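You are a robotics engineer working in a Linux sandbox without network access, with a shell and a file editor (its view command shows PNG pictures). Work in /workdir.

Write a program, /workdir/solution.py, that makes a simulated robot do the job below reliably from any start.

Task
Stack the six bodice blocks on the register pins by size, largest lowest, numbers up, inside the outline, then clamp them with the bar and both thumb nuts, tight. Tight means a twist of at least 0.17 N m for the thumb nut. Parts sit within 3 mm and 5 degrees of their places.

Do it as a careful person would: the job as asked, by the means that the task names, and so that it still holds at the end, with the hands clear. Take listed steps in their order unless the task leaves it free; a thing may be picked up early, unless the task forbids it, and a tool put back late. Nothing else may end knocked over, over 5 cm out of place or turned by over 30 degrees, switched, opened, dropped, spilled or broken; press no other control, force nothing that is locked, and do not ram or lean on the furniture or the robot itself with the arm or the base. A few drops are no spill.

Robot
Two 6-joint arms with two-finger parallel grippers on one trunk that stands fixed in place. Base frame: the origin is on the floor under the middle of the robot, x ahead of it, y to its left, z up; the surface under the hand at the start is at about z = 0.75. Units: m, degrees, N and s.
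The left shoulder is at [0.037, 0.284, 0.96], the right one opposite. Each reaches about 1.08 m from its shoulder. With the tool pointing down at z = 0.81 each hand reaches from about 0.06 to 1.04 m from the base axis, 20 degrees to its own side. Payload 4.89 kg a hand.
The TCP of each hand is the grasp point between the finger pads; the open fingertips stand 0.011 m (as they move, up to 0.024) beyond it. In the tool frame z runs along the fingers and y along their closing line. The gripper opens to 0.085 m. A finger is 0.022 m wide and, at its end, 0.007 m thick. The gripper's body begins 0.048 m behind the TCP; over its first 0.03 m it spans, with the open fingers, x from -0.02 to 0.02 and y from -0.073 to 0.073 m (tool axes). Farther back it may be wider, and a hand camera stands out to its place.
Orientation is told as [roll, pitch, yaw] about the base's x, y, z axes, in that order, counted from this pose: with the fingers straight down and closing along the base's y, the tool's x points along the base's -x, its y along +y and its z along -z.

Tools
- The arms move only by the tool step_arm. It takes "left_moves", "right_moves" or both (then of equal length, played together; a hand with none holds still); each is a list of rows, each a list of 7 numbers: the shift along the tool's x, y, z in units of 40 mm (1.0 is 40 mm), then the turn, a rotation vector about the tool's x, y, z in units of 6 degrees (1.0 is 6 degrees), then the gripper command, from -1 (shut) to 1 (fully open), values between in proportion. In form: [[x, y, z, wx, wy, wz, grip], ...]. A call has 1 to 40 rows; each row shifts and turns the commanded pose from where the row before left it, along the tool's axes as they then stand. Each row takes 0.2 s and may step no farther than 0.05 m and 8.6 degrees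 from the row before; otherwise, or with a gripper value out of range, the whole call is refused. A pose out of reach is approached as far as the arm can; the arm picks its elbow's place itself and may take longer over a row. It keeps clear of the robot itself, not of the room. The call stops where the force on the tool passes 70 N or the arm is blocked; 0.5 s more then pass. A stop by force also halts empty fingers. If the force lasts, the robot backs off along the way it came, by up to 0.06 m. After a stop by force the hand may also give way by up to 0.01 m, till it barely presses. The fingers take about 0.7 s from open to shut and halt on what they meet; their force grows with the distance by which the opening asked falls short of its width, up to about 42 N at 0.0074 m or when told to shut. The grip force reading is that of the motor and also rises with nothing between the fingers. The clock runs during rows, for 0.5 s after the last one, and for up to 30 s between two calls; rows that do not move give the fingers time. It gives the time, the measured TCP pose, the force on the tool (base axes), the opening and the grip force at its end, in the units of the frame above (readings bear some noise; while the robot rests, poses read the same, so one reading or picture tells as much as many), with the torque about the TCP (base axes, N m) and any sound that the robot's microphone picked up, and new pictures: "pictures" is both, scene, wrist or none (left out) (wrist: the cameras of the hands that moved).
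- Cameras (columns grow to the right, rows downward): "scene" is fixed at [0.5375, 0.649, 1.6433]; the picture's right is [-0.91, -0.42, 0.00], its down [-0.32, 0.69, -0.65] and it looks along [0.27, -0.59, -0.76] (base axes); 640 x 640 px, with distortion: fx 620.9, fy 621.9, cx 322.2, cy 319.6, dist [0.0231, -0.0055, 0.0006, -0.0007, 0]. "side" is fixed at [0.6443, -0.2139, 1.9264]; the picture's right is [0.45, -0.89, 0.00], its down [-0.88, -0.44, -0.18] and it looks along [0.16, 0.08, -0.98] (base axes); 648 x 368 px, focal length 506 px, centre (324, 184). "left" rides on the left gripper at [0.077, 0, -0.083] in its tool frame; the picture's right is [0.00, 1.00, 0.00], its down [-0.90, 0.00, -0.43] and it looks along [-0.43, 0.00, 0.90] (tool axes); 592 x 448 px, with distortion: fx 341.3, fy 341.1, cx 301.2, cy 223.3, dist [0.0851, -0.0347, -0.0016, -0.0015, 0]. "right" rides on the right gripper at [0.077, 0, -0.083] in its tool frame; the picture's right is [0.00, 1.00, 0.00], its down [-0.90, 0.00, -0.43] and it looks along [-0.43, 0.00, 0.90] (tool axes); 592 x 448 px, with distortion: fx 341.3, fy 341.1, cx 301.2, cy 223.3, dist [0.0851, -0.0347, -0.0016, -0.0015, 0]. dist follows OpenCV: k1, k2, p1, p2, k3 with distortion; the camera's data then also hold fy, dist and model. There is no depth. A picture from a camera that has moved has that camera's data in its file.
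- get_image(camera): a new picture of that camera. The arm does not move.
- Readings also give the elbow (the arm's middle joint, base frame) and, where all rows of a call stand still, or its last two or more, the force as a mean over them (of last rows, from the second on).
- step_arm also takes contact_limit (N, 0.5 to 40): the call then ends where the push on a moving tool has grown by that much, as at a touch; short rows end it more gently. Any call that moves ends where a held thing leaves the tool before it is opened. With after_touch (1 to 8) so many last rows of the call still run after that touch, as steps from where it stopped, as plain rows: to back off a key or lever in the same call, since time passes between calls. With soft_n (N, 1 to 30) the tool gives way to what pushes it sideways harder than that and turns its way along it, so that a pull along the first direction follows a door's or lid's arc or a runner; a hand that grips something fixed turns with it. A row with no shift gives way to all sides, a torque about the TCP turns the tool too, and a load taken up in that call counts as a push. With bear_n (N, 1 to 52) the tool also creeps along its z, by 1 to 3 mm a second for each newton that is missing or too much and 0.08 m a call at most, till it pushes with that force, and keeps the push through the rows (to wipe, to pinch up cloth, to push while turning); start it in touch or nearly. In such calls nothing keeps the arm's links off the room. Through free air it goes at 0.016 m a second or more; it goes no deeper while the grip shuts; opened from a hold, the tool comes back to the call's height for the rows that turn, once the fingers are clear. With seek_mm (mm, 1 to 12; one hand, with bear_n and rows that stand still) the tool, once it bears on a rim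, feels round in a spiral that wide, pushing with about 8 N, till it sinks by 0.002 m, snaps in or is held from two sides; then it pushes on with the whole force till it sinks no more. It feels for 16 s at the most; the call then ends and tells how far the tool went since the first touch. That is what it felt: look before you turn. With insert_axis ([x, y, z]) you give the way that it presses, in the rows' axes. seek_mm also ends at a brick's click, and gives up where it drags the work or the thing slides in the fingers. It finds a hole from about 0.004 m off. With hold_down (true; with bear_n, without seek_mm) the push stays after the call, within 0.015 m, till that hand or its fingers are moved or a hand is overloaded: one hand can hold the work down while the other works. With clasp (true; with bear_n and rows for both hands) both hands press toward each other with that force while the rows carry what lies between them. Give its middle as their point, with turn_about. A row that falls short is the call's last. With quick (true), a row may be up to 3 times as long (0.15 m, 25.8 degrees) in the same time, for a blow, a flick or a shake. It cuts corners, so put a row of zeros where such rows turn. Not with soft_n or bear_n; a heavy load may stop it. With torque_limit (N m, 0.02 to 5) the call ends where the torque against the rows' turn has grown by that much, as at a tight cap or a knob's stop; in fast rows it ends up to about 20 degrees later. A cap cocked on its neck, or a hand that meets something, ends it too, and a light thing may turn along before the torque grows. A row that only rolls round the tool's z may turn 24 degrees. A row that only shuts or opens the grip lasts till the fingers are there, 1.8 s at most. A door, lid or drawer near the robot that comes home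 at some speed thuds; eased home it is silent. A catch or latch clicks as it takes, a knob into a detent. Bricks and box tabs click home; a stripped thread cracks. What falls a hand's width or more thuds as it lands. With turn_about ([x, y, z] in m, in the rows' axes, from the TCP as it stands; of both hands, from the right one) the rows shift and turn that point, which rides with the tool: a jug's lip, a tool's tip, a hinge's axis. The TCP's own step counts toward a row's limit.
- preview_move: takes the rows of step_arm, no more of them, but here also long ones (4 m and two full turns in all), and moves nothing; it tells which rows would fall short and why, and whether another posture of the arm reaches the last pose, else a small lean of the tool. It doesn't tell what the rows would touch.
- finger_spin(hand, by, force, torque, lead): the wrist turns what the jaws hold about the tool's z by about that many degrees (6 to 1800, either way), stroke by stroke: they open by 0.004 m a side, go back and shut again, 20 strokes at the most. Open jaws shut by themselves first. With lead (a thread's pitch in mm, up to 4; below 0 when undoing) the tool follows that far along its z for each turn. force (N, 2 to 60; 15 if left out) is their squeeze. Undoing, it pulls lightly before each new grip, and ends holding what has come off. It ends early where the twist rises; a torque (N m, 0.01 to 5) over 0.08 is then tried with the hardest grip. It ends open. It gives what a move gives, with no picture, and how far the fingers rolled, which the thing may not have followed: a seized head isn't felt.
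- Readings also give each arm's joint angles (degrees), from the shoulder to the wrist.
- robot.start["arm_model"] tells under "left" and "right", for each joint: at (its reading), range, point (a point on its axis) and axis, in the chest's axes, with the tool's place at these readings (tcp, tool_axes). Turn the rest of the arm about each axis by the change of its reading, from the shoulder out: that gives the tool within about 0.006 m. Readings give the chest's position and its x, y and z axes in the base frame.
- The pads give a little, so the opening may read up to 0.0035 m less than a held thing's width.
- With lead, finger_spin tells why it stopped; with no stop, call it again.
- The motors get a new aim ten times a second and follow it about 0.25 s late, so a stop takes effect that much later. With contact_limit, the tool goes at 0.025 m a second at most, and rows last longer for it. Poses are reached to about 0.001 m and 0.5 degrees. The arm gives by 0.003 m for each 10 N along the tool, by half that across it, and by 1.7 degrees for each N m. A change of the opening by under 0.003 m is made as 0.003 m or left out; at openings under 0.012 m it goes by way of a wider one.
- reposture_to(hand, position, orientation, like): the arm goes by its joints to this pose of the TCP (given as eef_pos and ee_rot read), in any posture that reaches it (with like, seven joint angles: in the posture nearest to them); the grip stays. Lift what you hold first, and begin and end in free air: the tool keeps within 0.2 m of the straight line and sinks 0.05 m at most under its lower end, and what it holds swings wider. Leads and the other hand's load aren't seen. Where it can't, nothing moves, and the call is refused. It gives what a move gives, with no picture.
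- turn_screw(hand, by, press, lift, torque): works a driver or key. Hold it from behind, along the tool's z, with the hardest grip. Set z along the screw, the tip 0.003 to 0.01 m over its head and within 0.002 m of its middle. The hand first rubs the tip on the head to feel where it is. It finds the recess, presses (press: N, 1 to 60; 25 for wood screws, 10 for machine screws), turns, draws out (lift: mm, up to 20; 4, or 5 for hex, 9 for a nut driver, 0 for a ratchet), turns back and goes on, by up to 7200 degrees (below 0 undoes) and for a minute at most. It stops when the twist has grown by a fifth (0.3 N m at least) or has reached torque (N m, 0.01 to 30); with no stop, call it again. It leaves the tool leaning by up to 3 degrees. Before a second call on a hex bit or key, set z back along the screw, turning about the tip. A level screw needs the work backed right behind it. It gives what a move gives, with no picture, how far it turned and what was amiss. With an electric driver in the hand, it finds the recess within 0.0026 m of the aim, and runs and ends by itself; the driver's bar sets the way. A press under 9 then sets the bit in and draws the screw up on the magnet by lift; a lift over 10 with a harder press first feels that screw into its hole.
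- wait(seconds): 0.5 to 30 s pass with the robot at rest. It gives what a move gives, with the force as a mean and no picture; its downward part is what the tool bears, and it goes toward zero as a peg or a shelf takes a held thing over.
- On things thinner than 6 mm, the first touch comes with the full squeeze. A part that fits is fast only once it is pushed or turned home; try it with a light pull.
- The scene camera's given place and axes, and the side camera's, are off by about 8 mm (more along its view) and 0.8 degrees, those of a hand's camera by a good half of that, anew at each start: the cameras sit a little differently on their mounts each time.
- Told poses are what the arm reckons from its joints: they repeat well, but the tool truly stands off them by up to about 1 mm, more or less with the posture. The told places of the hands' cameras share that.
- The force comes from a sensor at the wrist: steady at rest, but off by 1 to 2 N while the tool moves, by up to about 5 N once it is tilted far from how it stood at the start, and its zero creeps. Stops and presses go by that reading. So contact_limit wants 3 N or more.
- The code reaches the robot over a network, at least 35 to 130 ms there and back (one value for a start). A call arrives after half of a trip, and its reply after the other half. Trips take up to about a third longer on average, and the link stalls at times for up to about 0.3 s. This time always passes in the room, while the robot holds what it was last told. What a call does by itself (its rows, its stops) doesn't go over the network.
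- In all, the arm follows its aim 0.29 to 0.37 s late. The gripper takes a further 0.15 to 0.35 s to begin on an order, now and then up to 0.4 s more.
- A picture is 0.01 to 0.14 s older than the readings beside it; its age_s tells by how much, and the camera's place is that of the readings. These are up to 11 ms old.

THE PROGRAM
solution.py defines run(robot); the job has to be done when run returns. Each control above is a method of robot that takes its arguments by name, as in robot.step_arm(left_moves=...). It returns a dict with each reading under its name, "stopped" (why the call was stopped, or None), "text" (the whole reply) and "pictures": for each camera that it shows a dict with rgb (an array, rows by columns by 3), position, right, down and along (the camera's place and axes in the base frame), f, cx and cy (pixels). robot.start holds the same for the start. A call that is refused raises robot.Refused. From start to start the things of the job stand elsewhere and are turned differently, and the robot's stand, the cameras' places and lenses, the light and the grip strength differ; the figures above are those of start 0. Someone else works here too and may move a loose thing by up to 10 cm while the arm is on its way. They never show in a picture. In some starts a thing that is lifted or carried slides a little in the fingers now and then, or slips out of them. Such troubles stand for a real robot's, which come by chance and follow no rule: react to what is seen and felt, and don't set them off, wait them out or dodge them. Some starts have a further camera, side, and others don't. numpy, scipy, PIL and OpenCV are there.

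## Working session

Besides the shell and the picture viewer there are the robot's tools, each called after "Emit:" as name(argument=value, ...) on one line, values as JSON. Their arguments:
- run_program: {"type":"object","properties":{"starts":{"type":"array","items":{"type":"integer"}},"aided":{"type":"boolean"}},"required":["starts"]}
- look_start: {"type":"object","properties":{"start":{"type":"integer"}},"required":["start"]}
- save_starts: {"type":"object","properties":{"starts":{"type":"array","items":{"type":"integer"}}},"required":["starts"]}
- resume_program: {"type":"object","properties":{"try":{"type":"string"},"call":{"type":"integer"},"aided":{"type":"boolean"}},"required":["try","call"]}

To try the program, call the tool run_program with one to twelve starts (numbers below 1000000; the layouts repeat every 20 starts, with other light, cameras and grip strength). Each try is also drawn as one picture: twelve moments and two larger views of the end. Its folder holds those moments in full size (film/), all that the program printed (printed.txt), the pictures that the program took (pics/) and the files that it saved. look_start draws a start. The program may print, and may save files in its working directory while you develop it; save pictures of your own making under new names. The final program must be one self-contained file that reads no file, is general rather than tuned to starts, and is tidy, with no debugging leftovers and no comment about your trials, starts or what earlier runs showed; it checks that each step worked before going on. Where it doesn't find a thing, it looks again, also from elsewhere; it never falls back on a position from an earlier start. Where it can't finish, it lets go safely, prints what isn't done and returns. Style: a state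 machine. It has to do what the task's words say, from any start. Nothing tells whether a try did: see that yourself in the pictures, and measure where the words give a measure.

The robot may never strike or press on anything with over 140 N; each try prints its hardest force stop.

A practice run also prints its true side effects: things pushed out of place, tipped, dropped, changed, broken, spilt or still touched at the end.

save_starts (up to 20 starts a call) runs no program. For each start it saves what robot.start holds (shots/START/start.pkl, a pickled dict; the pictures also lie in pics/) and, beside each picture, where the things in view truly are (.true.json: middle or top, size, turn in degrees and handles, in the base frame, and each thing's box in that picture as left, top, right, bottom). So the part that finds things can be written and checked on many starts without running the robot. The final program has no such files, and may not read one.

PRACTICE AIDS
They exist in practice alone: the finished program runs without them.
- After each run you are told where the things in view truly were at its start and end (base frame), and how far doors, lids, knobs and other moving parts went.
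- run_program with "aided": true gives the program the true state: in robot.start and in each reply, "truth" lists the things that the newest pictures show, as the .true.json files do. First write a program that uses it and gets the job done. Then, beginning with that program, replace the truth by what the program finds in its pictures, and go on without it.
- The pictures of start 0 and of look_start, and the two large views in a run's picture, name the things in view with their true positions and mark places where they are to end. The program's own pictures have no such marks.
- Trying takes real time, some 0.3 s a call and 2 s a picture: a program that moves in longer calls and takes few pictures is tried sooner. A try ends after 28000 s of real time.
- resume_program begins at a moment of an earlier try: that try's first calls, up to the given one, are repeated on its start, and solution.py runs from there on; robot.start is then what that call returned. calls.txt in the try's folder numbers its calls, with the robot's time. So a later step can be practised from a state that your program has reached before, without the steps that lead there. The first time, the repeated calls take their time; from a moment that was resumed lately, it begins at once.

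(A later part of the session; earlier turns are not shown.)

```bash
cd /workdir; ls; wc -l dev/p*.py; cat dev/p1_geometry.py
```

```text
__pycache__
build.sh
dev
dev_v1
pics
runs
shots
solution.py
start0
summ.py
v
  380 dev/p1_geometry.py
  374 dev/p2_vision.py
  171 dev/p3_arm.py
  218 dev/p4_scene.py
  378 dev/p5_job.py
 1521 total
"""Stacks six graded bodice blocks on the register pins and clamps them with the bar and two nuts.

Everything is found with the hand cameras, which are first calibrated on whatever texture they see.
The work itself is the state machine in Job. Lengths are in metres, angles in degrees, and poses are
4 x 4 matrices in the base frame.
"""
import functools
import itertools
from collections import Counter, namedtuple
from enum import Enum, auto

import cv2
import numpy as np
from scipy.optimize import least_squares
from scipy.spatial.transform import Rotation

MM = 0.001
UP = np.array([0.0, 0.0, 1.0])
TABLE_Z = 0.75
BOARD_Z = TABLE_Z + 9 * MM


# ---------------------------------------------------------------------------------------------
# Poses
# ---------------------------------------------------------------------------------------------

def pose(position=(0, 0, 0), rpy=(0, 0, 0)):
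    T = np.eye(4)
    T[:3, :3] = Rotation.from_euler("xyz", rpy, degrees=True).as_matrix()
    T[:3, 3] = position
    return T


TOOL_DOWN = np.diag([-1.0, 1.0, -1.0, 1.0])


def tool_pose(position, rpy):
    return pose(position, rpy) @ TOOL_DOWN


def tool_rpy(T):
    return Rotation.from_matrix((T @ TOOL_DOWN)[:3, :3]).as_euler("xyz", degrees=True)


def inv(T):
    return np.linalg.inv(T)


def apply(T, points):
    return np.asarray(points) @ T[:3, :3].T + T[:3, 3]


def shifted(T, offset):
    moved = T.copy()
    moved[:3, 3] += offset
    return moved


def raised(T, height):
    """T lifted to this height, unless it is higher already."""
    return shifted(T, UP * max(0.0, height - T[2, 3]))


def backed(T, length):
    """The tool pose T drawn back along its fingers."""
    return shifted(T, -length * T[:3, 2])


def nudged(T, change):
    """T shifted by change[:3] and turned about its own origin by the rotation vector change[3:]."""
    moved = shifted(T, change[:3])
    moved[:3, :3] = Rotation.from_rotvec(change[3:]).as_matrix() @ T[:3, :3]
    return moved


def difference(A, B):
    """The change that nudges B into A."""
    return np.r_[A[:3, 3] - B[:3, 3], Rotation.from_matrix(A[:3, :3] @ B[:3, :3].T).as_rotvec()]


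def distance(A, B):
    """How far two poses are apart: (metres, degrees)."""
    change = difference(A, B)
    return np.linalg.norm(change[:3]), np.degrees(np.linalg.norm(change[3:]))


def gap(A, B):
    """The horizontal distance between two poses."""
    return np.linalg.norm(A[:2, 3] - B[:2, 3])


def yaw_of(T):
    return np.degrees(np.arctan2(T[1, 0], T[0, 0]))


def tilt_of(T):
    return np.degrees(np.arccos(np.clip(T[2, 2], -1, 1)))


def levelled(T):
    return pose(T[:3, 3], (0, 0, yaw_of(T)))


def unit(v):
    return v / np.maximum(np.linalg.norm(v, axis=-1, keepdims=True), 1e-12)


def wrap(angle):
    return (angle + 180) % 360 - 180


# ---------------------------------------------------------------------------------------------
# The hand
# ---------------------------------------------------------------------------------------------

FULL_OPENING = 85 * MM
HALF_PAD = 11 * MM
CAMERA_PLACE = np.array([77, 0, -83]) * MM

# A way to hold a part: how awkward it is, the tool's pose in the part's frame, and the width held.
Grip = namedtuple("Grip", "cost tool width")


def fingertip(opening):
    """How far the fingertips stand beyond the TCP at this opening."""
    return np.interp(opening / MM, [0, 16, 24, 32, 45, 60.5, 70.3, 85.3],
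                     [23.7, 24, 23.6, 23.2, 21.5, 18.8, 16, 10.8]) * MM


def finger_hulls(opening):
    """Point clouds in the tool frame whose convex hulls cover the two fingers."""
    half, tip = opening / 2, fingertip(opening)
    sections = [(tip, 0.012, half - 0.001, half + 0.009), (tip - 0.03, 0.014, half - 0.001, half + 0.016),
                (tip - 0.04, 0.02, half - 0.001, half + 0.03), (-0.05, 0.02, min(half, 0.012), 0.07)]
    rings = [[(x, y, z) for x in (-dx, dx) for y in (y0, y1)] for z, dx, y0, y1 in sections]
    return [np.array(a + b) * [1, side, 1] for a, b in zip(rings, rings[1:]) for side in (-1, 1)]


def hand_points(opening):
    """Points that fill the fingers, the gripper's body and the camera, in the tool frame."""
    half, tip = opening / 2 / MM, fingertip(opening) / MM
    boxes = [(-11, 11, half, half + 7, tip - 15, tip), (-12, 12, half, half + 14, tip - 35, tip - 15),
             (-20, 20, 0, half + 30, -48, tip - 42), (-38, 38, 0, 73, -110, -55), (40, 112, 0, 28, -120, -68)]
    axes = [[np.linspace(a, b, 2 + int((b - a) / 8)) for a, b in zip(box[::2], box[1::2])] for box in boxes]
    points = np.vstack([list(itertools.product(*box)) for box in axes]) * MM
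    return np.vstack([points, points * [1, -1, 1]])


def opening_for(width):
    return min(width + 14 * MM, FULL_OPENING)


@functools.lru_cache(maxsize=None)
def hand_room(width):
    """The room that the hand takes as it shuts on, or lets go of, something of this width."""
    return np.vstack([hand_points(opening_for(width)), hand_points(width)])


def lean_of(tools):
    """By what angle tool poses are off pointing straight down."""
    return np.degrees(np.arccos(np.clip(-tools[..., 2, 2], -1, 1)))


# ---------------------------------------------------------------------------------------------
# The parts. Each has its origin on its top face, midway between its holes or pins, with z up.
# edges(eye) gives the points, tangents and kinds of the edges to be seen from that eye point.
# ---------------------------------------------------------------------------------------------

RIM, CREASE, FOOT, LINE, HOLE, PIN = range(6)
BRIGHTER_INSIDE = np.array([0, 1, -1, 0, -1, 0])
PINS = np.array([[0, -27, 0], [0, 27, 0]]) * MM
PIN_HEIGHT = 54 * MM
PIN_RADIUS = 3 * MM


def trace(corners, z=0.0, spacing=2.5 * MM):
    """Points and tangents along a closed polygon."""
    points, tangents = [], []
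    for a, b in zip(corners, np.roll(corners, -1, axis=0)):
        n = max(1, int(np.linalg.norm(b - a) / spacing))
        for share in (np.arange(n) + 1) / (n + 1):
            points.append([*(a + share * (b - a)), z])
            tangents.append([*unit(b - a), 0])
    return np.array(points), np.array(tangents)


def circle(centre, radius, n):
    angle = 2 * np.pi * np.arange(n) / n
    cos, sin = np.cos(angle), np.sin(angle)
    return centre + radius * np.c_[cos, sin, 0 * cos], np.c_[-sin, cos, 0 * cos]


def flanks(centre, radius, heights, eye):
    """The two outline edges of an upright cylinder."""
    to_eye = eye[:2] - centre[:2]
    bearing = np.arctan2(to_eye[1], to_eye[0])
    half = np.arccos(min(1.0, radius / max(np.linalg.norm(to_eye), 1e-9)))
    points = [centre + [radius * np.cos(a), radius * np.sin(a), z]
              for a in (bearing - half, bearing + half) for z in heights]
    return np.array(points), np.tile(UP, (len(points), 1))


def gather(*groups):
    return (np.vstack([g[0] for g in groups]), np.vstack([g[1] for g in groups]),
            np.concatenate([np.full(len(g[0]), g[2]) for g in groups]))


def rectangle(x0, y0, x1, y1):
    return np.array([[x0, y0], [x1, y0], [x1, y1], [x0, y1]]) * MM


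# The room taken by one of the battens that a flat part lies on at first.
Batten = namedtuple("Batten", "outline thickness", defaults=[8 * MM])


class Slab:
    """A flat part with a polygon for its outline and two holes for the pins."""

    def __init__(self, name, outline, thickness, hole_radius):
        self.name, self.outline, self.thickness = name, outline, thickness
        self.rim = trace(outline)
        self.holes = [circle(pin, hole_radius, 16) + (HOLE,) for pin in PINS]
        self.middle = np.r_[(outline.min(0) + outline.max(0)) / 2, -thickness / 2]

    def edges(self, eye):
        points, tangents = self.rim
        sight = eye - points
        wall = np.sum(np.cross(tangents, UP) * sight, axis=1) * self.thickness / np.sum(sight ** 2, axis=1)
        rim, crease, foot = wall < 0.001, wall > 0.008, wall >= 0.001
        return gather((points[rim], tangents[rim], RIM), (points[crease], tangents[crease], CREASE),
                      (points[foot] - UP * self.thickness, tangents[foot], FOOT), *self.holes)

    def pattern(self):
        return gather(trace(self.outline, spacing=5 * MM) + (RIM,), *[(p[::4], t[::4], k) for p, t, k in self.holes])

    def grips(self):
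        """Grips across the width. The pads reach 3 mm past the underside, or fall short of that."""
        choices = itertools.product((90, -90), range(-24, 25, 4), (0, -7, 7, -14, 14), self.slides, (0, 2, 4, 5, 6))
        for turn, pitch, roll, slide, short in choices:
            deepest = self.thickness + (3 - short) * MM
            depth = deepest - HALF_PAD * abs(np.sin(np.radians(pitch)))
            if depth > 2.5 * MM or (abs(slide) > 11 and deepest > 4.5 * MM):
                point = self.grip_point + [0, slide * MM, -depth - self.width / 2 * abs(np.sin(np.radians(roll)))]
                tool = backed(tool_pose(point, (roll, pitch, turn)), fingertip(self.width))
                yield Grip(abs(pitch) + 2 * abs(roll) + abs(slide) + short ** 2, tool, self.width)


class Block(Slab):
    SHAPE = np.array([[0, 0], [0.45, 0], [0.897, 0.019], [0.997, 0.558], [0.878, 0.583], [0.787, 0.638],
                      [0.748, 0.718], [0.767, 0.82], [0.848, 0.927], [0.398, 0.997], [0.373, 0.929],
                      [0.299, 0.877], [0.165, 0.841], [0, 0.831]])
    usual_z = BOARD_Z + 14 * MM
    battens = [Batten(rectangle(-9, -27, 20, -15)), Batten(rectangle(-9, 25, 20, 37))]
    slides = (0, 6, -6, -14, -22, -30, -38)

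    def __init__(self, size, hue):
        self.hue = hue
        grade = (size - 8) / 2
        outline = self.SHAPE * [45 + 3 * grade, 98 + 4 * grade] - [16 + 0.74 * grade, 40.75 + 1.42 * grade]
        super().__init__(f"block {size}", outline * MM, 6 * MM, 3.45 * MM)
        left, (right, underarm) = self.outline[0, 0], self.outline[3]
        self.width = right - left
        self.grip_point = np.array([(left + right) / 2, underarm, 0])


class Bar(Slab):
    usual_z = BOARD_Z + 16 * MM
    battens = [Batten(rectangle(-5, -26, 5, -12)), Batten(rectangle(-5, 12, 5, 26))]
    slides = (0, 6, -6)

    def __init__(self):
        super().__init__("clamp bar", rectangle(-7.8, -36.8, 7.8, 36.8), 8 * MM, 3.75 * MM)
        self.width = 16 * MM
        self.grip_point = np.zeros(3)

    def grips(self):
        """Also grips by the ends, with which a bar on its side can be turned."""
        yield from super().grips()
        length = 74 * MM
        for turn, pitch, beyond in itertools.product((0, 180), range(-135, 136, 15), (6, 3, 0, -3)):
            tool = backed(tool_pose(self.middle, (0, pitch, turn)), fingertip(length) - beyond * MM)
            yield Grip(40 + abs(pitch) / 3 - 3 * beyond, tool, length)


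class Plate:
    """The register plate with its drawn outline and its two pins."""
    name = "register plate"
    thickness = 16 * MM
    usual_z = TABLE_Z + thickness
    outline = rectangle(-54.8, -71.8, 74.8, 77.8)
    middle = np.r_[outline.mean(0), -thickness / 2]
    DRAWING = np.array([[-21.7, -50.5], [6.7, -50.5], [34.9, -48.1], [41.2, 18.0], [33.4, 21.1], [27.9, 27.8],
                        [25.4, 37.4], [26.6, 49.4], [31.7, 63.3], [3.5, 71.7], [1.7, 63.2], [-2.7, 57.1],
                        [-10.9, 52.8], [-21.7, 51.5]]) * MM

    def __init__(self, loaded=False, top_pins=(0, 1)):
        self.loaded, self.top_pins = loaded, top_pins
        self.rim = trace(self.outline, -1.2 * MM, 5 * MM)
        self.drawing = trace(self.DRAWING)

    def edges(self, eye):
        def facing(points, tangents):
            return np.sum(np.cross(tangents, UP) * (eye - points), axis=1) / eye[2]

        far = facing(*self.rim) < 0
        bare = facing(*self.drawing) > (-0.1 if self.loaded else -np.inf)
        pins = [flanks(PINS[i], PIN_RADIUS, np.arange(45, 53) * MM, eye) + (PIN,) for i in self.top_pins]
        return gather((self.rim[0][far], self.rim[1][far], RIM),
                      (self.drawing[0][bare], self.drawing[1][bare], LINE), *pins)

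    def pattern(self):
        return gather(trace(self.outline, spacing=12 * MM) + (RIM,), trace(self.DRAWING, spacing=7 * MM) + (LINE,))


class Nut:
    """A thumb nut: a knurled head on a narrower collar."""
    thickness, head, radius, collar, bore = np.array([14, 9.5, 11.45, 7, 3]) * MM
    width, pitch, entry = np.array([24, 1, 4]) * MM
    usual_z = BOARD_Z + 5 * MM
    middle = np.array([0, 0, -head / 2])
    outline = circle(0, radius, 12)[0][:, :2]

    def __init__(self, name, pin):
        self.name, self.pin = name, pin

    def grips(self):
        """Grips on the head from all sides. One that shows the camera only its face hides how it leans."""
        head = np.linspace(0, -self.head, 10)[:, None] * UP
        turns = [pose(rpy=(0, 0, turn)) for turn in range(0, 360, 15)]
        for pitch, aside, beyond in itertools.product(np.arange(-180, 180, 7.5), (0, -4, 4, -8, 8), (6, 4.5, 3, 1.5)):
            tool = tool_pose(self.middle, (0, pitch, 0)) @ pose((aside * MM, 0, beyond * MM - fingertip(self.width)))
            x, _, z = apply(inv(tool), head).T
            missed = np.sum((abs(x) > HALF_PAD - 1.5 * MM) | (z > fingertip(self.width) - 0.5 * MM))
            slant = np.degrees(np.arccos(abs(unit(apply(tool, CAMERA_PLACE))[2])))
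            cost = min(abs(pitch), 50) ** 2 / 60 + 2 * missed + abs(aside) + beyond / 2 + 2 * max(0, 28 - slant)
            if missed <= 5:
                yield from (Grip(cost, turn @ tool, self.width) for turn in turns)

    def inside(self, points, margin=0.3 * MM):
        r, z = np.linalg.norm(points[..., :2], axis=-1), points[..., 2]
        return (z < -margin) & (((z > margin - self.head) & (r < self.radius - margin))
                                | ((z > margin - self.thickness) & (r < self.collar - margin)))

    def edges(self, eye):
        axis = np.zeros(3)
        bore, around = circle(axis, self.bore, 14)
        points, tangents, kinds = gather(
            circle(axis, self.radius, 36) + (RIM,),
            circle(-UP * self.head, self.radius, 36) + (RIM,),
            circle(-UP * self.thickness, self.collar, 20) + (RIM,),
            (bore, around, HOLE),
            (bore - UP * self.thickness, -around, HOLE),
            flanks(axis, self.radius, np.array([-2, -4, -6, -8]) * MM, eye) + (RIM,),
            flanks(axis, self.collar, np.array([-11.3, -12.7]) * MM, eye) + (RIM,))
        steps = np.array([1, 2, 3, 5, 7, 10, 14, 18, 22])[:, None, None] * MM
        seen = ~self.inside(points + steps * unit(eye - points)).any(axis=0)
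        if np.hypot(*eye[:2]) < 0.25 * abs(eye[2]):
            seen &= tangents[:, 2] == 0
        return points[seen], tangents[seen], kinds[seen]


BLOCKS = [Block(size, hue) for size, hue in ((18, 147), (16, 280), (14, 31), (12, 58), (10, 93), (8, None))]
BAR, PLATE = Bar(), Plate()
LAYERS = BLOCKS + [BAR]
NUTS = [Nut("first thumb nut", 0), Nut("second thumb nut", 1)]
NUT = NUTS[0]


def seat_height(part):
    """How high the top of a layer lies above the plate when it is in its place."""
    return sum(layer.thickness for layer in LAYERS[:LAYERS.index(part) + 1])


def centre(part, T):
    return apply(T, part.middle)


def corners(part, T):
    """The top and the bottom ring of a part's outline."""
    return [apply(T, np.c_[part.outline, np.full(len(part.outline), z)]) for z in (0, -part.thickness)]
```

```bash
cd /workdir; cat dev/p2_vision.py
```

```text
# ---------------------------------------------------------------------------------------------
# Seeing
# ---------------------------------------------------------------------------------------------

class View:
    """One picture of a hand camera, with the pose of the tool when it was taken."""

    def __init__(self, picture, tool, opening, mount):
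        self.rgb = np.ascontiguousarray(picture["rgb"])
        smooth = cv2.GaussianBlur(self.rgb.astype(np.float32), (0, 0), 0.7)
        red, green, blue = cv2.split(smooth)
        self.brass = np.clip(((green - blue) / (red + 15) - 0.28) / 0.16, 0, 1)
        self.redness = (red - green) / (red + green + 10)
        self.lab = np.dstack([cv2.cvtColor(smooth / 255, cv2.COLOR_RGB2Lab), 15 * self.brass])
        self.focal = np.array([picture["f"], picture.get("fy", picture["f"])])
        self.centre = np.array([picture["cx"], picture["cy"]])
        self.dist = np.array(picture.get("dist", np.zeros(5)), float)
        self.tool, self.opening, self.carried = tool, opening, ()
        self.set_mount(mount)

    def set_mount(self, mount):
        self.camera = self.tool @ mount
        self.eye = self.camera[:3, 3]
        self.clear = np.ones(self.rgb.shape[:2], np.uint8)
        for hull in finger_hulls(self.opening):
            pixels = self.project(apply(self.tool, hull)).astype(np.int32)
            cv2.fillConvexPoly(self.clear, cv2.convexHull(pixels), 0)

    def cover(self, carried):
        """Tells which (part, pose) pairs the hand carried in front of the camera."""
        self.carried = carried

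    def project(self, points):
        local = (points - self.eye) @ self.camera[:3, :3]
        depth = np.maximum(local[..., 2], 1e-3)
        x, y = local[..., 0] / depth, local[..., 1] / depth
        k1, k2, p1, p2, k3 = self.dist
        r2 = np.minimum(x * x + y * y, 1.6)
        gain = 1 + r2 * (k1 + r2 * (k2 + r2 * k3))
        x, y = np.clip(x, -9, 9), np.clip(y, -9, 9)
        return np.stack([x * gain + 2 * p1 * x * y + p2 * (r2 + 2 * x * x),
                         y * gain + 2 * p2 * x * y + p1 * (r2 + 2 * y * y)], axis=-1) * self.focal + self.centre

    def rays(self, pixels):
        """Directions of pixels in the camera's own frame."""
        flat = (np.asarray(pixels, float).reshape(-1, 1, 2) - self.centre) / self.focal
        flat = cv2.undistortPoints(flat, np.eye(3), self.dist).reshape(-1, 2)
        return np.c_[flat, np.ones(len(flat))]

    def on_plane(self, pixels, z):
        rays = self.rays(pixels) @ self.camera[:3, :3].T
        return self.eye + rays * ((z - self.eye[2]) / np.minimum(rays[:, 2], -0.05))[:, None]

    def sample(self, image, pixels, mode=cv2.INTER_LINEAR):
        """The image's values at a two-dimensional array of pixels; 0 outside it."""
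        return cv2.remap(image, pixels.astype(np.float32), None, mode)

    def uncovered(self, things=(), margin=5):
        """The mask of pixels hidden neither by the fingers nor by these (part, pose) pairs."""
        mask = self.clear.copy()
        for part, T in [*things, *self.carried]:
            top, bottom = (np.rint(self.project(ring)).astype(np.int32) for ring in corners(part, T))
            walls = np.stack([top, np.roll(top, 1, axis=0), np.roll(bottom, 1, axis=0), bottom], axis=1)
            for polygon in [top, *walls]:
                cv2.fillPoly(mask, [polygon], 0)
        return cv2.erode(mask, np.ones((margin, margin)), borderValue=0)

    def shows(self, points, things=()):
        return self.sample(self.uncovered(things), self.project(points)[None], cv2.INTER_NEAREST)[0] > 0


def told_mount(picture, tool):
    camera = np.eye(4)
    axes = np.array([picture["right"], picture["down"], picture["along"]], float).T
    camera[:3, :3] = Rotation.from_matrix(axes).as_matrix()
    camera[:3, 3] = picture["position"]
    return inv(tool) @ camera


def calibrate(views, mount):
    """The camera's true place on the tool: the one at which rays to like features meet. None if unsure."""
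    sift = cv2.SIFT_create(nfeatures=900, contrastThreshold=0.015)
    features = []
    for view in views:
        keys, codes = sift.detectAndCompute(cv2.cvtColor(view.rgb, cv2.COLOR_RGB2GRAY), view.uncovered(margin=41))
        if len(keys) > 1:
            # SIFT counts its pixels a quarter off.
            features.append((view, view.rays(np.array([k.pt for k in keys]) - 0.25), codes))
    tools, rays = [], []
    for (view_a, rays_a, codes_a), (view_b, rays_b, codes_b) in itertools.combinations(features, 2):
        if np.linalg.norm(view_a.eye - view_b.eye) > 0.04:
            matches = [m for m, rival in cv2.BFMatcher().knnMatch(codes_a, codes_b, k=2)
                       if m.distance < 0.7 * rival.distance]
            for m in sorted(matches, key=lambda m: m.distance)[:120]:
                tools.append([view_a.tool, view_b.tool])
                rays.append([rays_a[m.queryIdx], rays_b[m.trainIdx]])
    if len(rays) < 150:
        return None
    tools, rays = np.array(tools), np.array(rays)

    def meetings(change):
        """By what angle each pair of rays misses, and how high it meets."""
        cameras = tools @ nudged(mount, change)
        a, b = np.einsum("nkij,nkj->kni", cameras[..., :3, :3], rays)
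        base, normal = cameras[:, 1, :3, 3] - cameras[:, 0, :3, 3], np.cross(a, b)
        depths = [np.sum(np.cross(base, ray) * normal, axis=1) / np.sum(normal ** 2, axis=1) for ray in (b, a)]
        return np.sum(base * unit(normal), axis=1) / np.hypot(*depths), cameras[:, 0, 2, 3] + depths[0] * a[:, 2]

    change = np.zeros(6)
    miss, height = meetings(change)
    good = (abs(miss) < 0.1) & (abs(height - TABLE_Z - 0.02) < 0.07)
    for scale in (0.01, 0.003, 0.001):
        change = least_squares(lambda c: meetings(c)[0][good], change, loss="cauchy", f_scale=scale, x_scale=MM).x
    agreed = np.sum(good & (abs(meetings(change)[0]) < 0.002))
    if agreed < max(120, 0.4 * good.sum()) or np.linalg.norm(change[:3]) > 0.03:
        return None
    return nudged(mount, change)


def find_edges(view, mask, part, T, reach):
    """Looks across each of the part's visible edges, up to reach pixels, for an edge in the picture.

    Gives the model points, the edges' normals in the picture, the pixels found, their contrast, the
    kinds of the edges, and the share of the part that is in sight."""
    local, tangents, kinds = part.edges(apply(inv(T), view.eye))
    pixels = view.project(apply(T, local))
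    along = unit(view.project(apply(T, local + 0.2 * MM * tangents)) - pixels)
    seen = view.sample(mask, pixels[None], cv2.INTER_NEAREST)[0] > 0
    if not seen.any():
        return None
    local, pixels, along, kinds = local[seen], pixels[seen], along[seen], kinds[seen]
    normals = along[:, ::-1] * [1, -1]
    offsets = np.arange(-reach - 2.5, reach + 2.6, 0.5)
    line = pixels[:, None] + offsets[:, None] * normals[:, None]
    profile = sum(view.sample(view.lab, line + side * along[:, None]) for side in (-1, 0, 1)) / 3
    step = profile[:, 6:-2] - profile[:, 2:-6]
    step = np.linalg.norm(step, axis=2) * np.where(step[..., 0] * BRIGHTER_INSIDE[kinds, None] < -2, 0.1, 1)
    ridge = profile[:, 4:-4, 0] - (profile[:, 8:, 0] + profile[:, :-8, 0]) / 2
    response = np.where((kinds == LINE)[:, None], ridge, step)
    before, here, after = response[:, :-2], response[:, 1:-1], response[:, 2:]
    offsets = offsets[5:-5]
    peaks = np.where((here >= before) & (here > after), np.maximum(here, 0), 0)
    best = np.argmax(np.sqrt(peaks) * np.exp(-0.5 * (offsets / reach) ** 2), axis=1)
    rows = np.arange(len(best))
    a, b, c = before[rows, best], here[rows, best], after[rows, best]
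    offset = offsets[best] + 0.25 * np.clip((c - a) / np.maximum(2 * b - a - c, 1e-6), -1, 1)
    return local, normals, pixels + offset[:, None] * normals, peaks[rows, best], kinds, seen.mean()


class Fit:
    """A part's pose, and how far the pictures bear it out: all its edges (support), those of its holes
    or pins, and its edges in the picture that agrees least (worst). All run from 0 to 1."""

    def __init__(self, part, T, support=0.0, holes=0.0, worst=0.0, in_sight=0.0):
        self.part, self.pose = part, T
        self.support, self.holes, self.worst, self.in_sight = support, holes, worst, in_sight
        self.score = 0.7 * support + 0.3 * holes
        self.sure = support > 0.55 and worst > 0.4


def fit(part, T, views, slack=(5, 5, 3), reach=8, hidden=(), polish=True):
    """Fits the part's pose to the edges in the views, starting from T.

    slack tells how uncertain T is: (sideways in mm, in height in mm, in tilt in degrees)."""
    start = T
    sigma = np.r_[np.array([slack[0], slack[0], slack[1]]) * MM, np.radians([slack[2], slack[2], 10])]
    masks = [view.uncovered(hidden) for view in views]

    def measure(reach):
        found = [(view, find_edges(view, mask, part, T, reach)) for view, mask in zip(views, masks)]
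        return [(view, edges) for view, edges in found if edges]

    def misses(T):
        return np.concatenate([np.sum((view.project(apply(T, e[0])) - e[2]) * e[1], axis=1) for view, e in found])

    for reach in [r for r in (16, 12, 8, 5, 3) if r <= reach] + [2, 2] * polish:
        found = measure(reach)
        if not found:
            return Fit(part, start)
        trust = np.clip(np.concatenate([e[3] for _, e in found]) / 8, 0, 1)
        slope = np.array([misses(nudged(T, 1e-5 * axis)) - misses(T) for axis in np.eye(6)]).T / 1e-5
        for width in (0.6 * reach, 0.35 * reach, 0.2 * reach):
            miss = misses(T)
            weight = trust / (1 + (miss / width) ** 2) ** 2 / max(1.0, width) ** 2
            normal = slope.T @ (slope * weight[:, None]) + np.diag(sigma ** -2)
            T = nudged(T, -np.linalg.solve(normal, slope.T @ (weight * miss) + difference(T, start) / sigma ** 2))
    found = measure(2)
    if not found:
        return Fit(part, start)
    contrast, kinds = (np.concatenate([e[i] for _, e in found]) for i in (3, 4))
    borne = np.clip(contrast / 2 - 1, 0, 1) * np.exp(-0.5 * (misses(T) / 0.8) ** 2)
    holes = borne[kinds >= HOLE].sum() / max(8, np.sum(kinds >= HOLE))
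    by_view = np.split(borne, np.cumsum([len(e[0]) for _, e in found]))
    worst = min((share.mean() for share in by_view if len(share) >= 15), default=0.0)
    return Fit(part, T, borne.mean(), holes, worst, max(e[5] for _, e in found))


def best_fit(part, starts, views, slack=(5, 5, 5), reach=8, hidden=()):
    """The fit from the first of these poses, unless one from another is plainly better."""
    def merit(found):
        return found.score - 0.003 * tilt_of(inv(starts[0]) @ found.pose) ** 0.9

    first = fit(part, starts[0], views, slack, reach, hidden)
    if first.score > 0.78 or len(starts) == 1:
        return first
    best = max((fit(part, T, views, slack, reach, hidden) for T in starts[1:]), key=merit)
    return best if merit(best) > merit(first) + 0.03 else first


class Map:
    """A square grid on a level plane, onto which pictures are laid."""

    def __init__(self, low, high, z, cell):
        self.low, self.z, self.cell = np.array(low), z, cell
        x, y = (np.arange(a, b, cell) for a, b in zip(low, high))
        self.points = np.stack([*np.meshgrid(x, y), np.full((len(y), len(x)), z)], axis=-1)

    def lay(self, view, image, mask):
        pixels = view.project(self.points)
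        return view.sample(image, pixels), view.sample(mask, pixels, cv2.INTER_NEAREST)


def guesses(part, view, z, count, hidden=(), near=None):
    """Level poses at height z at which the part's outline best matches the picture's edge directions."""
    height, width = view.clear.shape
    ground = view.on_plane([(0, 0), (width, 0), (0, height), (width, height)], z)[:, :2]
    middle, half = (view.eye[:2], 0.36) if near is None else (near[:2], 0.2)
    low, high = np.maximum(ground.min(0), middle - half), np.minimum(ground.max(0), middle + half)
    if np.any(high - low < 0.05):
        return []
    grid = Map(low, high, z - 2 * MM, 1 * MM)
    lab, clear = grid.lay(view, view.lab, view.uncovered(hidden, 9))
    tensor = np.sum((cv2.Sobel(lab, -1, 1, 0) + 1j * cv2.Sobel(lab, -1, 0, 1)) ** 2, axis=2) / 64
    tensor *= cv2.erode(clear, np.ones((3, 3))) / (abs(tensor) + 12)
    bins, pad = 12, 56
    field = [cv2.GaussianBlur(np.real(tensor * np.exp(-2j * np.pi * k / bins)).astype(np.float32), (0, 0), 1.6)
             for k in range(bins)]
    field = [np.pad(f[::2, ::2], pad) for f in field]
    rows, columns = clear[::2, ::2].shape
    points, tangents, _ = part.pattern()
    best, best_yaw = np.zeros((2, rows, columns), np.float32)
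    for yaw in range(0, 180 if part is BAR else 360, 5):
        cells = np.rint(apply(pose(rpy=(0, 0, yaw)), points)[:, :2] / (2 * MM)).astype(int) + pad
        normal = np.degrees(np.arctan2(tangents[:, 1], tangents[:, 0])) + yaw + 90
        score = np.zeros_like(best)
        for (x, y), k in zip(cells, np.rint(normal / 180 * bins).astype(int) % bins):
            score += field[k][y:y + rows, x:x + columns]
        best_yaw[score > best] = yaw
        np.maximum(best, score, out=best)
    found = []
    for _ in range(count):
        y, x = np.unravel_index(np.argmax(best), best.shape)
        if best[y, x] < 0.12 * len(points):
            break
        found.append(pose([*grid.points[2 * y, 2 * x, :2], z], (0, 0, best_yaw[y, x])))
        cv2.circle(best, (int(x), int(y)), 6, 0, -1)
    return found


def colour_fits(part, T, view, hidden=()):
    """False where the face plainly has another colour than this part. Glare may bleach any of them."""
    if part not in BLOCKS:
        return True
    points = apply(T, 0.85 * part.rim[0])
    points = points[view.shows(points, hidden)]
    if len(points) < 10:
        return True
    _, a, b, _ = np.median(view.sample(view.lab, view.project(points)[None])[0], axis=0)
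    hue = np.degrees(np.arctan2(b, a))
    return bool(np.hypot(a, b) < 22 or (part.hue is not None and abs(wrap(hue - part.hue)) < 20))


def search(parts, views, hidden=(), near=None):
    """Finds flat parts that lie about level. Where several fit one place, the best fit takes it."""
    fits = []
    for part, view in itertools.product(parts, views):
        for T in guesses(part, view, part.usual_z, 3, hidden, near):
            found = fit(part, T, [view], (5, 1 if part is PLATE else 6, 0.5), 5, hidden, polish=False)
            if found.in_sight > 0.5 and found.score > 0.5 and (found.holes > 0.3 or part is PLATE):
                fits += [found] * colour_fits(part, found.pose, view, hidden)
    chosen = {}
    for found in sorted(fits, key=lambda f: -f.score - 0.3 * f.in_sight):
        taken = any(np.linalg.norm(centre(found.part, found.pose) - centre(*other)) < 0.02 for other in chosen.items())
        if found.part not in chosen and not taken:
            chosen[found.part] = found.pose
    return chosen


def brass_spots(view, hidden=()):
    """Patches of brass that have the size of a nut: (place if it lies on the table, convex outline)."""
    clear = view.uncovered(hidden)
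    mask = cv2.morphologyEx((view.brass > 0.6) * clear, cv2.MORPH_OPEN, np.ones((3, 3)))
    mask = cv2.morphologyEx(mask, cv2.MORPH_CLOSE, np.ones((5, 5)))
    spots = []
    for contour in cv2.findContours(mask, cv2.RETR_EXTERNAL, cv2.CHAIN_APPROX_NONE)[0]:
        hull = cv2.convexHull(contour)
        moments = cv2.moments(hull)
        if moments["m00"] < 80:
            continue
        pixel = np.array([moments["m10"], moments["m01"]]) / moments["m00"]
        place = view.on_plane(pixel, NUT.usual_z)[0]
        across = unit(view.rays(hull[:, 0])) * np.linalg.norm(place - view.eye)
        length = np.linalg.norm(across[:, None] - across, axis=2).max()
        filled = cv2.contourArea(contour) / (np.pi * cv2.minEnclosingCircle(hull)[1] ** 2)
        if 18 * MM < length < 32 * MM and filled > 0.3:
            spots.append((place, hull))
    return spots


def nut_overlap(T, view, hidden=()):
    """How well the outline of a nut at T covers the brass around it in the picture, from 0 to 1."""
    drawn, around = np.zeros((2, *view.clear.shape), np.uint8)
    for radius, depth in ((NUT.radius, NUT.head), (NUT.collar, NUT.thickness)):
        ring = circle(0, radius, 24)[0]
        pixels = view.project(apply(T, np.vstack([ring, ring - depth * UP])))
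        cv2.fillConvexPoly(drawn, cv2.convexHull(np.rint(pixels).astype(np.int32)), 1)
    clear = cv2.dilate(drawn, np.ones((17, 17)), dst=around) & view.uncovered(hidden) > 0
    drawn, brass = drawn[clear] > 0, view.brass[clear] > 0.5
    return np.sum(drawn & brass) / max(np.sum(drawn | brass), 1)


def fit_nut(place, views, hidden=()):
    """The pose of the nut near this place, however it lies, from two or more views. None if there is none."""
    sightings = []
    for view in views:
        spots = [spot for spot, _ in brass_spots(view, hidden) if np.linalg.norm((spot - place)[:2]) < 0.02]
        if spots:
            sightings.append((view.eye, unit(min(spots, key=lambda s: np.linalg.norm(s - place)) - view.eye)))
    if not sightings:
        return None
    across = [np.eye(3) - np.outer(ray, ray) for _, ray in sightings]
    middle = np.linalg.solve(sum(across) + 0.01 * np.outer(UP, UP),
                             sum(a @ eye for a, (eye, _) in zip(across, sightings)) + 0.01 * NUT.usual_z * UP)
    leans = [(0, 0), (180, 0)] + list(itertools.product((25, 50, 75, 100, 130), range(0, 360, 30)))
    fits = [fit(NUT, pose(middle, (0, tilt, bearing)) @ pose(-NUT.middle), views, (4, 4, 20), 5, hidden, False)
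            for tilt, bearing in leans]
    fits = [fit(NUT, f.pose, views, (4, 4, 20), 3, hidden) for f in sorted(fits, key=lambda f: -f.score)[:8]]

    def merit(found):
        lies_flat = abs(found.pose[2, 2]) > 0.98
        return found.score + np.mean([nut_overlap(found.pose, view, hidden) for view in views]) + 0.06 * lies_flat

    return max(fits, key=merit)


class Relief:
    """How high things stand around a place: bare table or board by its colour, and the known parts."""

    def __init__(self, place, reach, things, views=(), unseen=BOARD_Z, hidden=()):
        self.grid = Map(place[:2] - reach, place[:2] + reach, BOARD_Z, 1 * MM)
        votes, bare = np.zeros((2, *self.grid.points.shape[:2]))
        for view in views:
            plain = view.uncovered([*things, *hidden]) * (view.brass < 0.3)
            redness, seen = self.grid.lay(view, view.redness, plain)
            votes += seen
            bare += seen * (redness > 0.13)
        height = np.where(votes == 0, unseen, np.where(bare >= votes / 2, TABLE_Z, BOARD_Z))
        self.height = cv2.medianBlur(height.astype(np.float32), 5)
        for part, T in things:
            self.add(np.vstack(corners(part, T)))
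            for pin in PINS if part is PLATE else ():
                self.add(apply(T, circle(pin + PIN_HEIGHT * UP, 2.5 * PIN_RADIUS, 8)[0]))

    def cells(self, points):
        return np.rint((points[:, :2] - self.grid.low) / self.grid.cell).astype(np.int32)

    def add(self, points):
        top = cv2.fillConvexPoly(np.zeros_like(self.height), cv2.convexHull(self.cells(points)), points[:, 2].max())
        np.maximum(self.height, top, out=self.height)

    def clearance(self, points):
        x, y = np.clip(self.cells(points), 0, min(self.height.shape) - 1).T
        return np.min(points[:, 2] - self.height[y, x])
```

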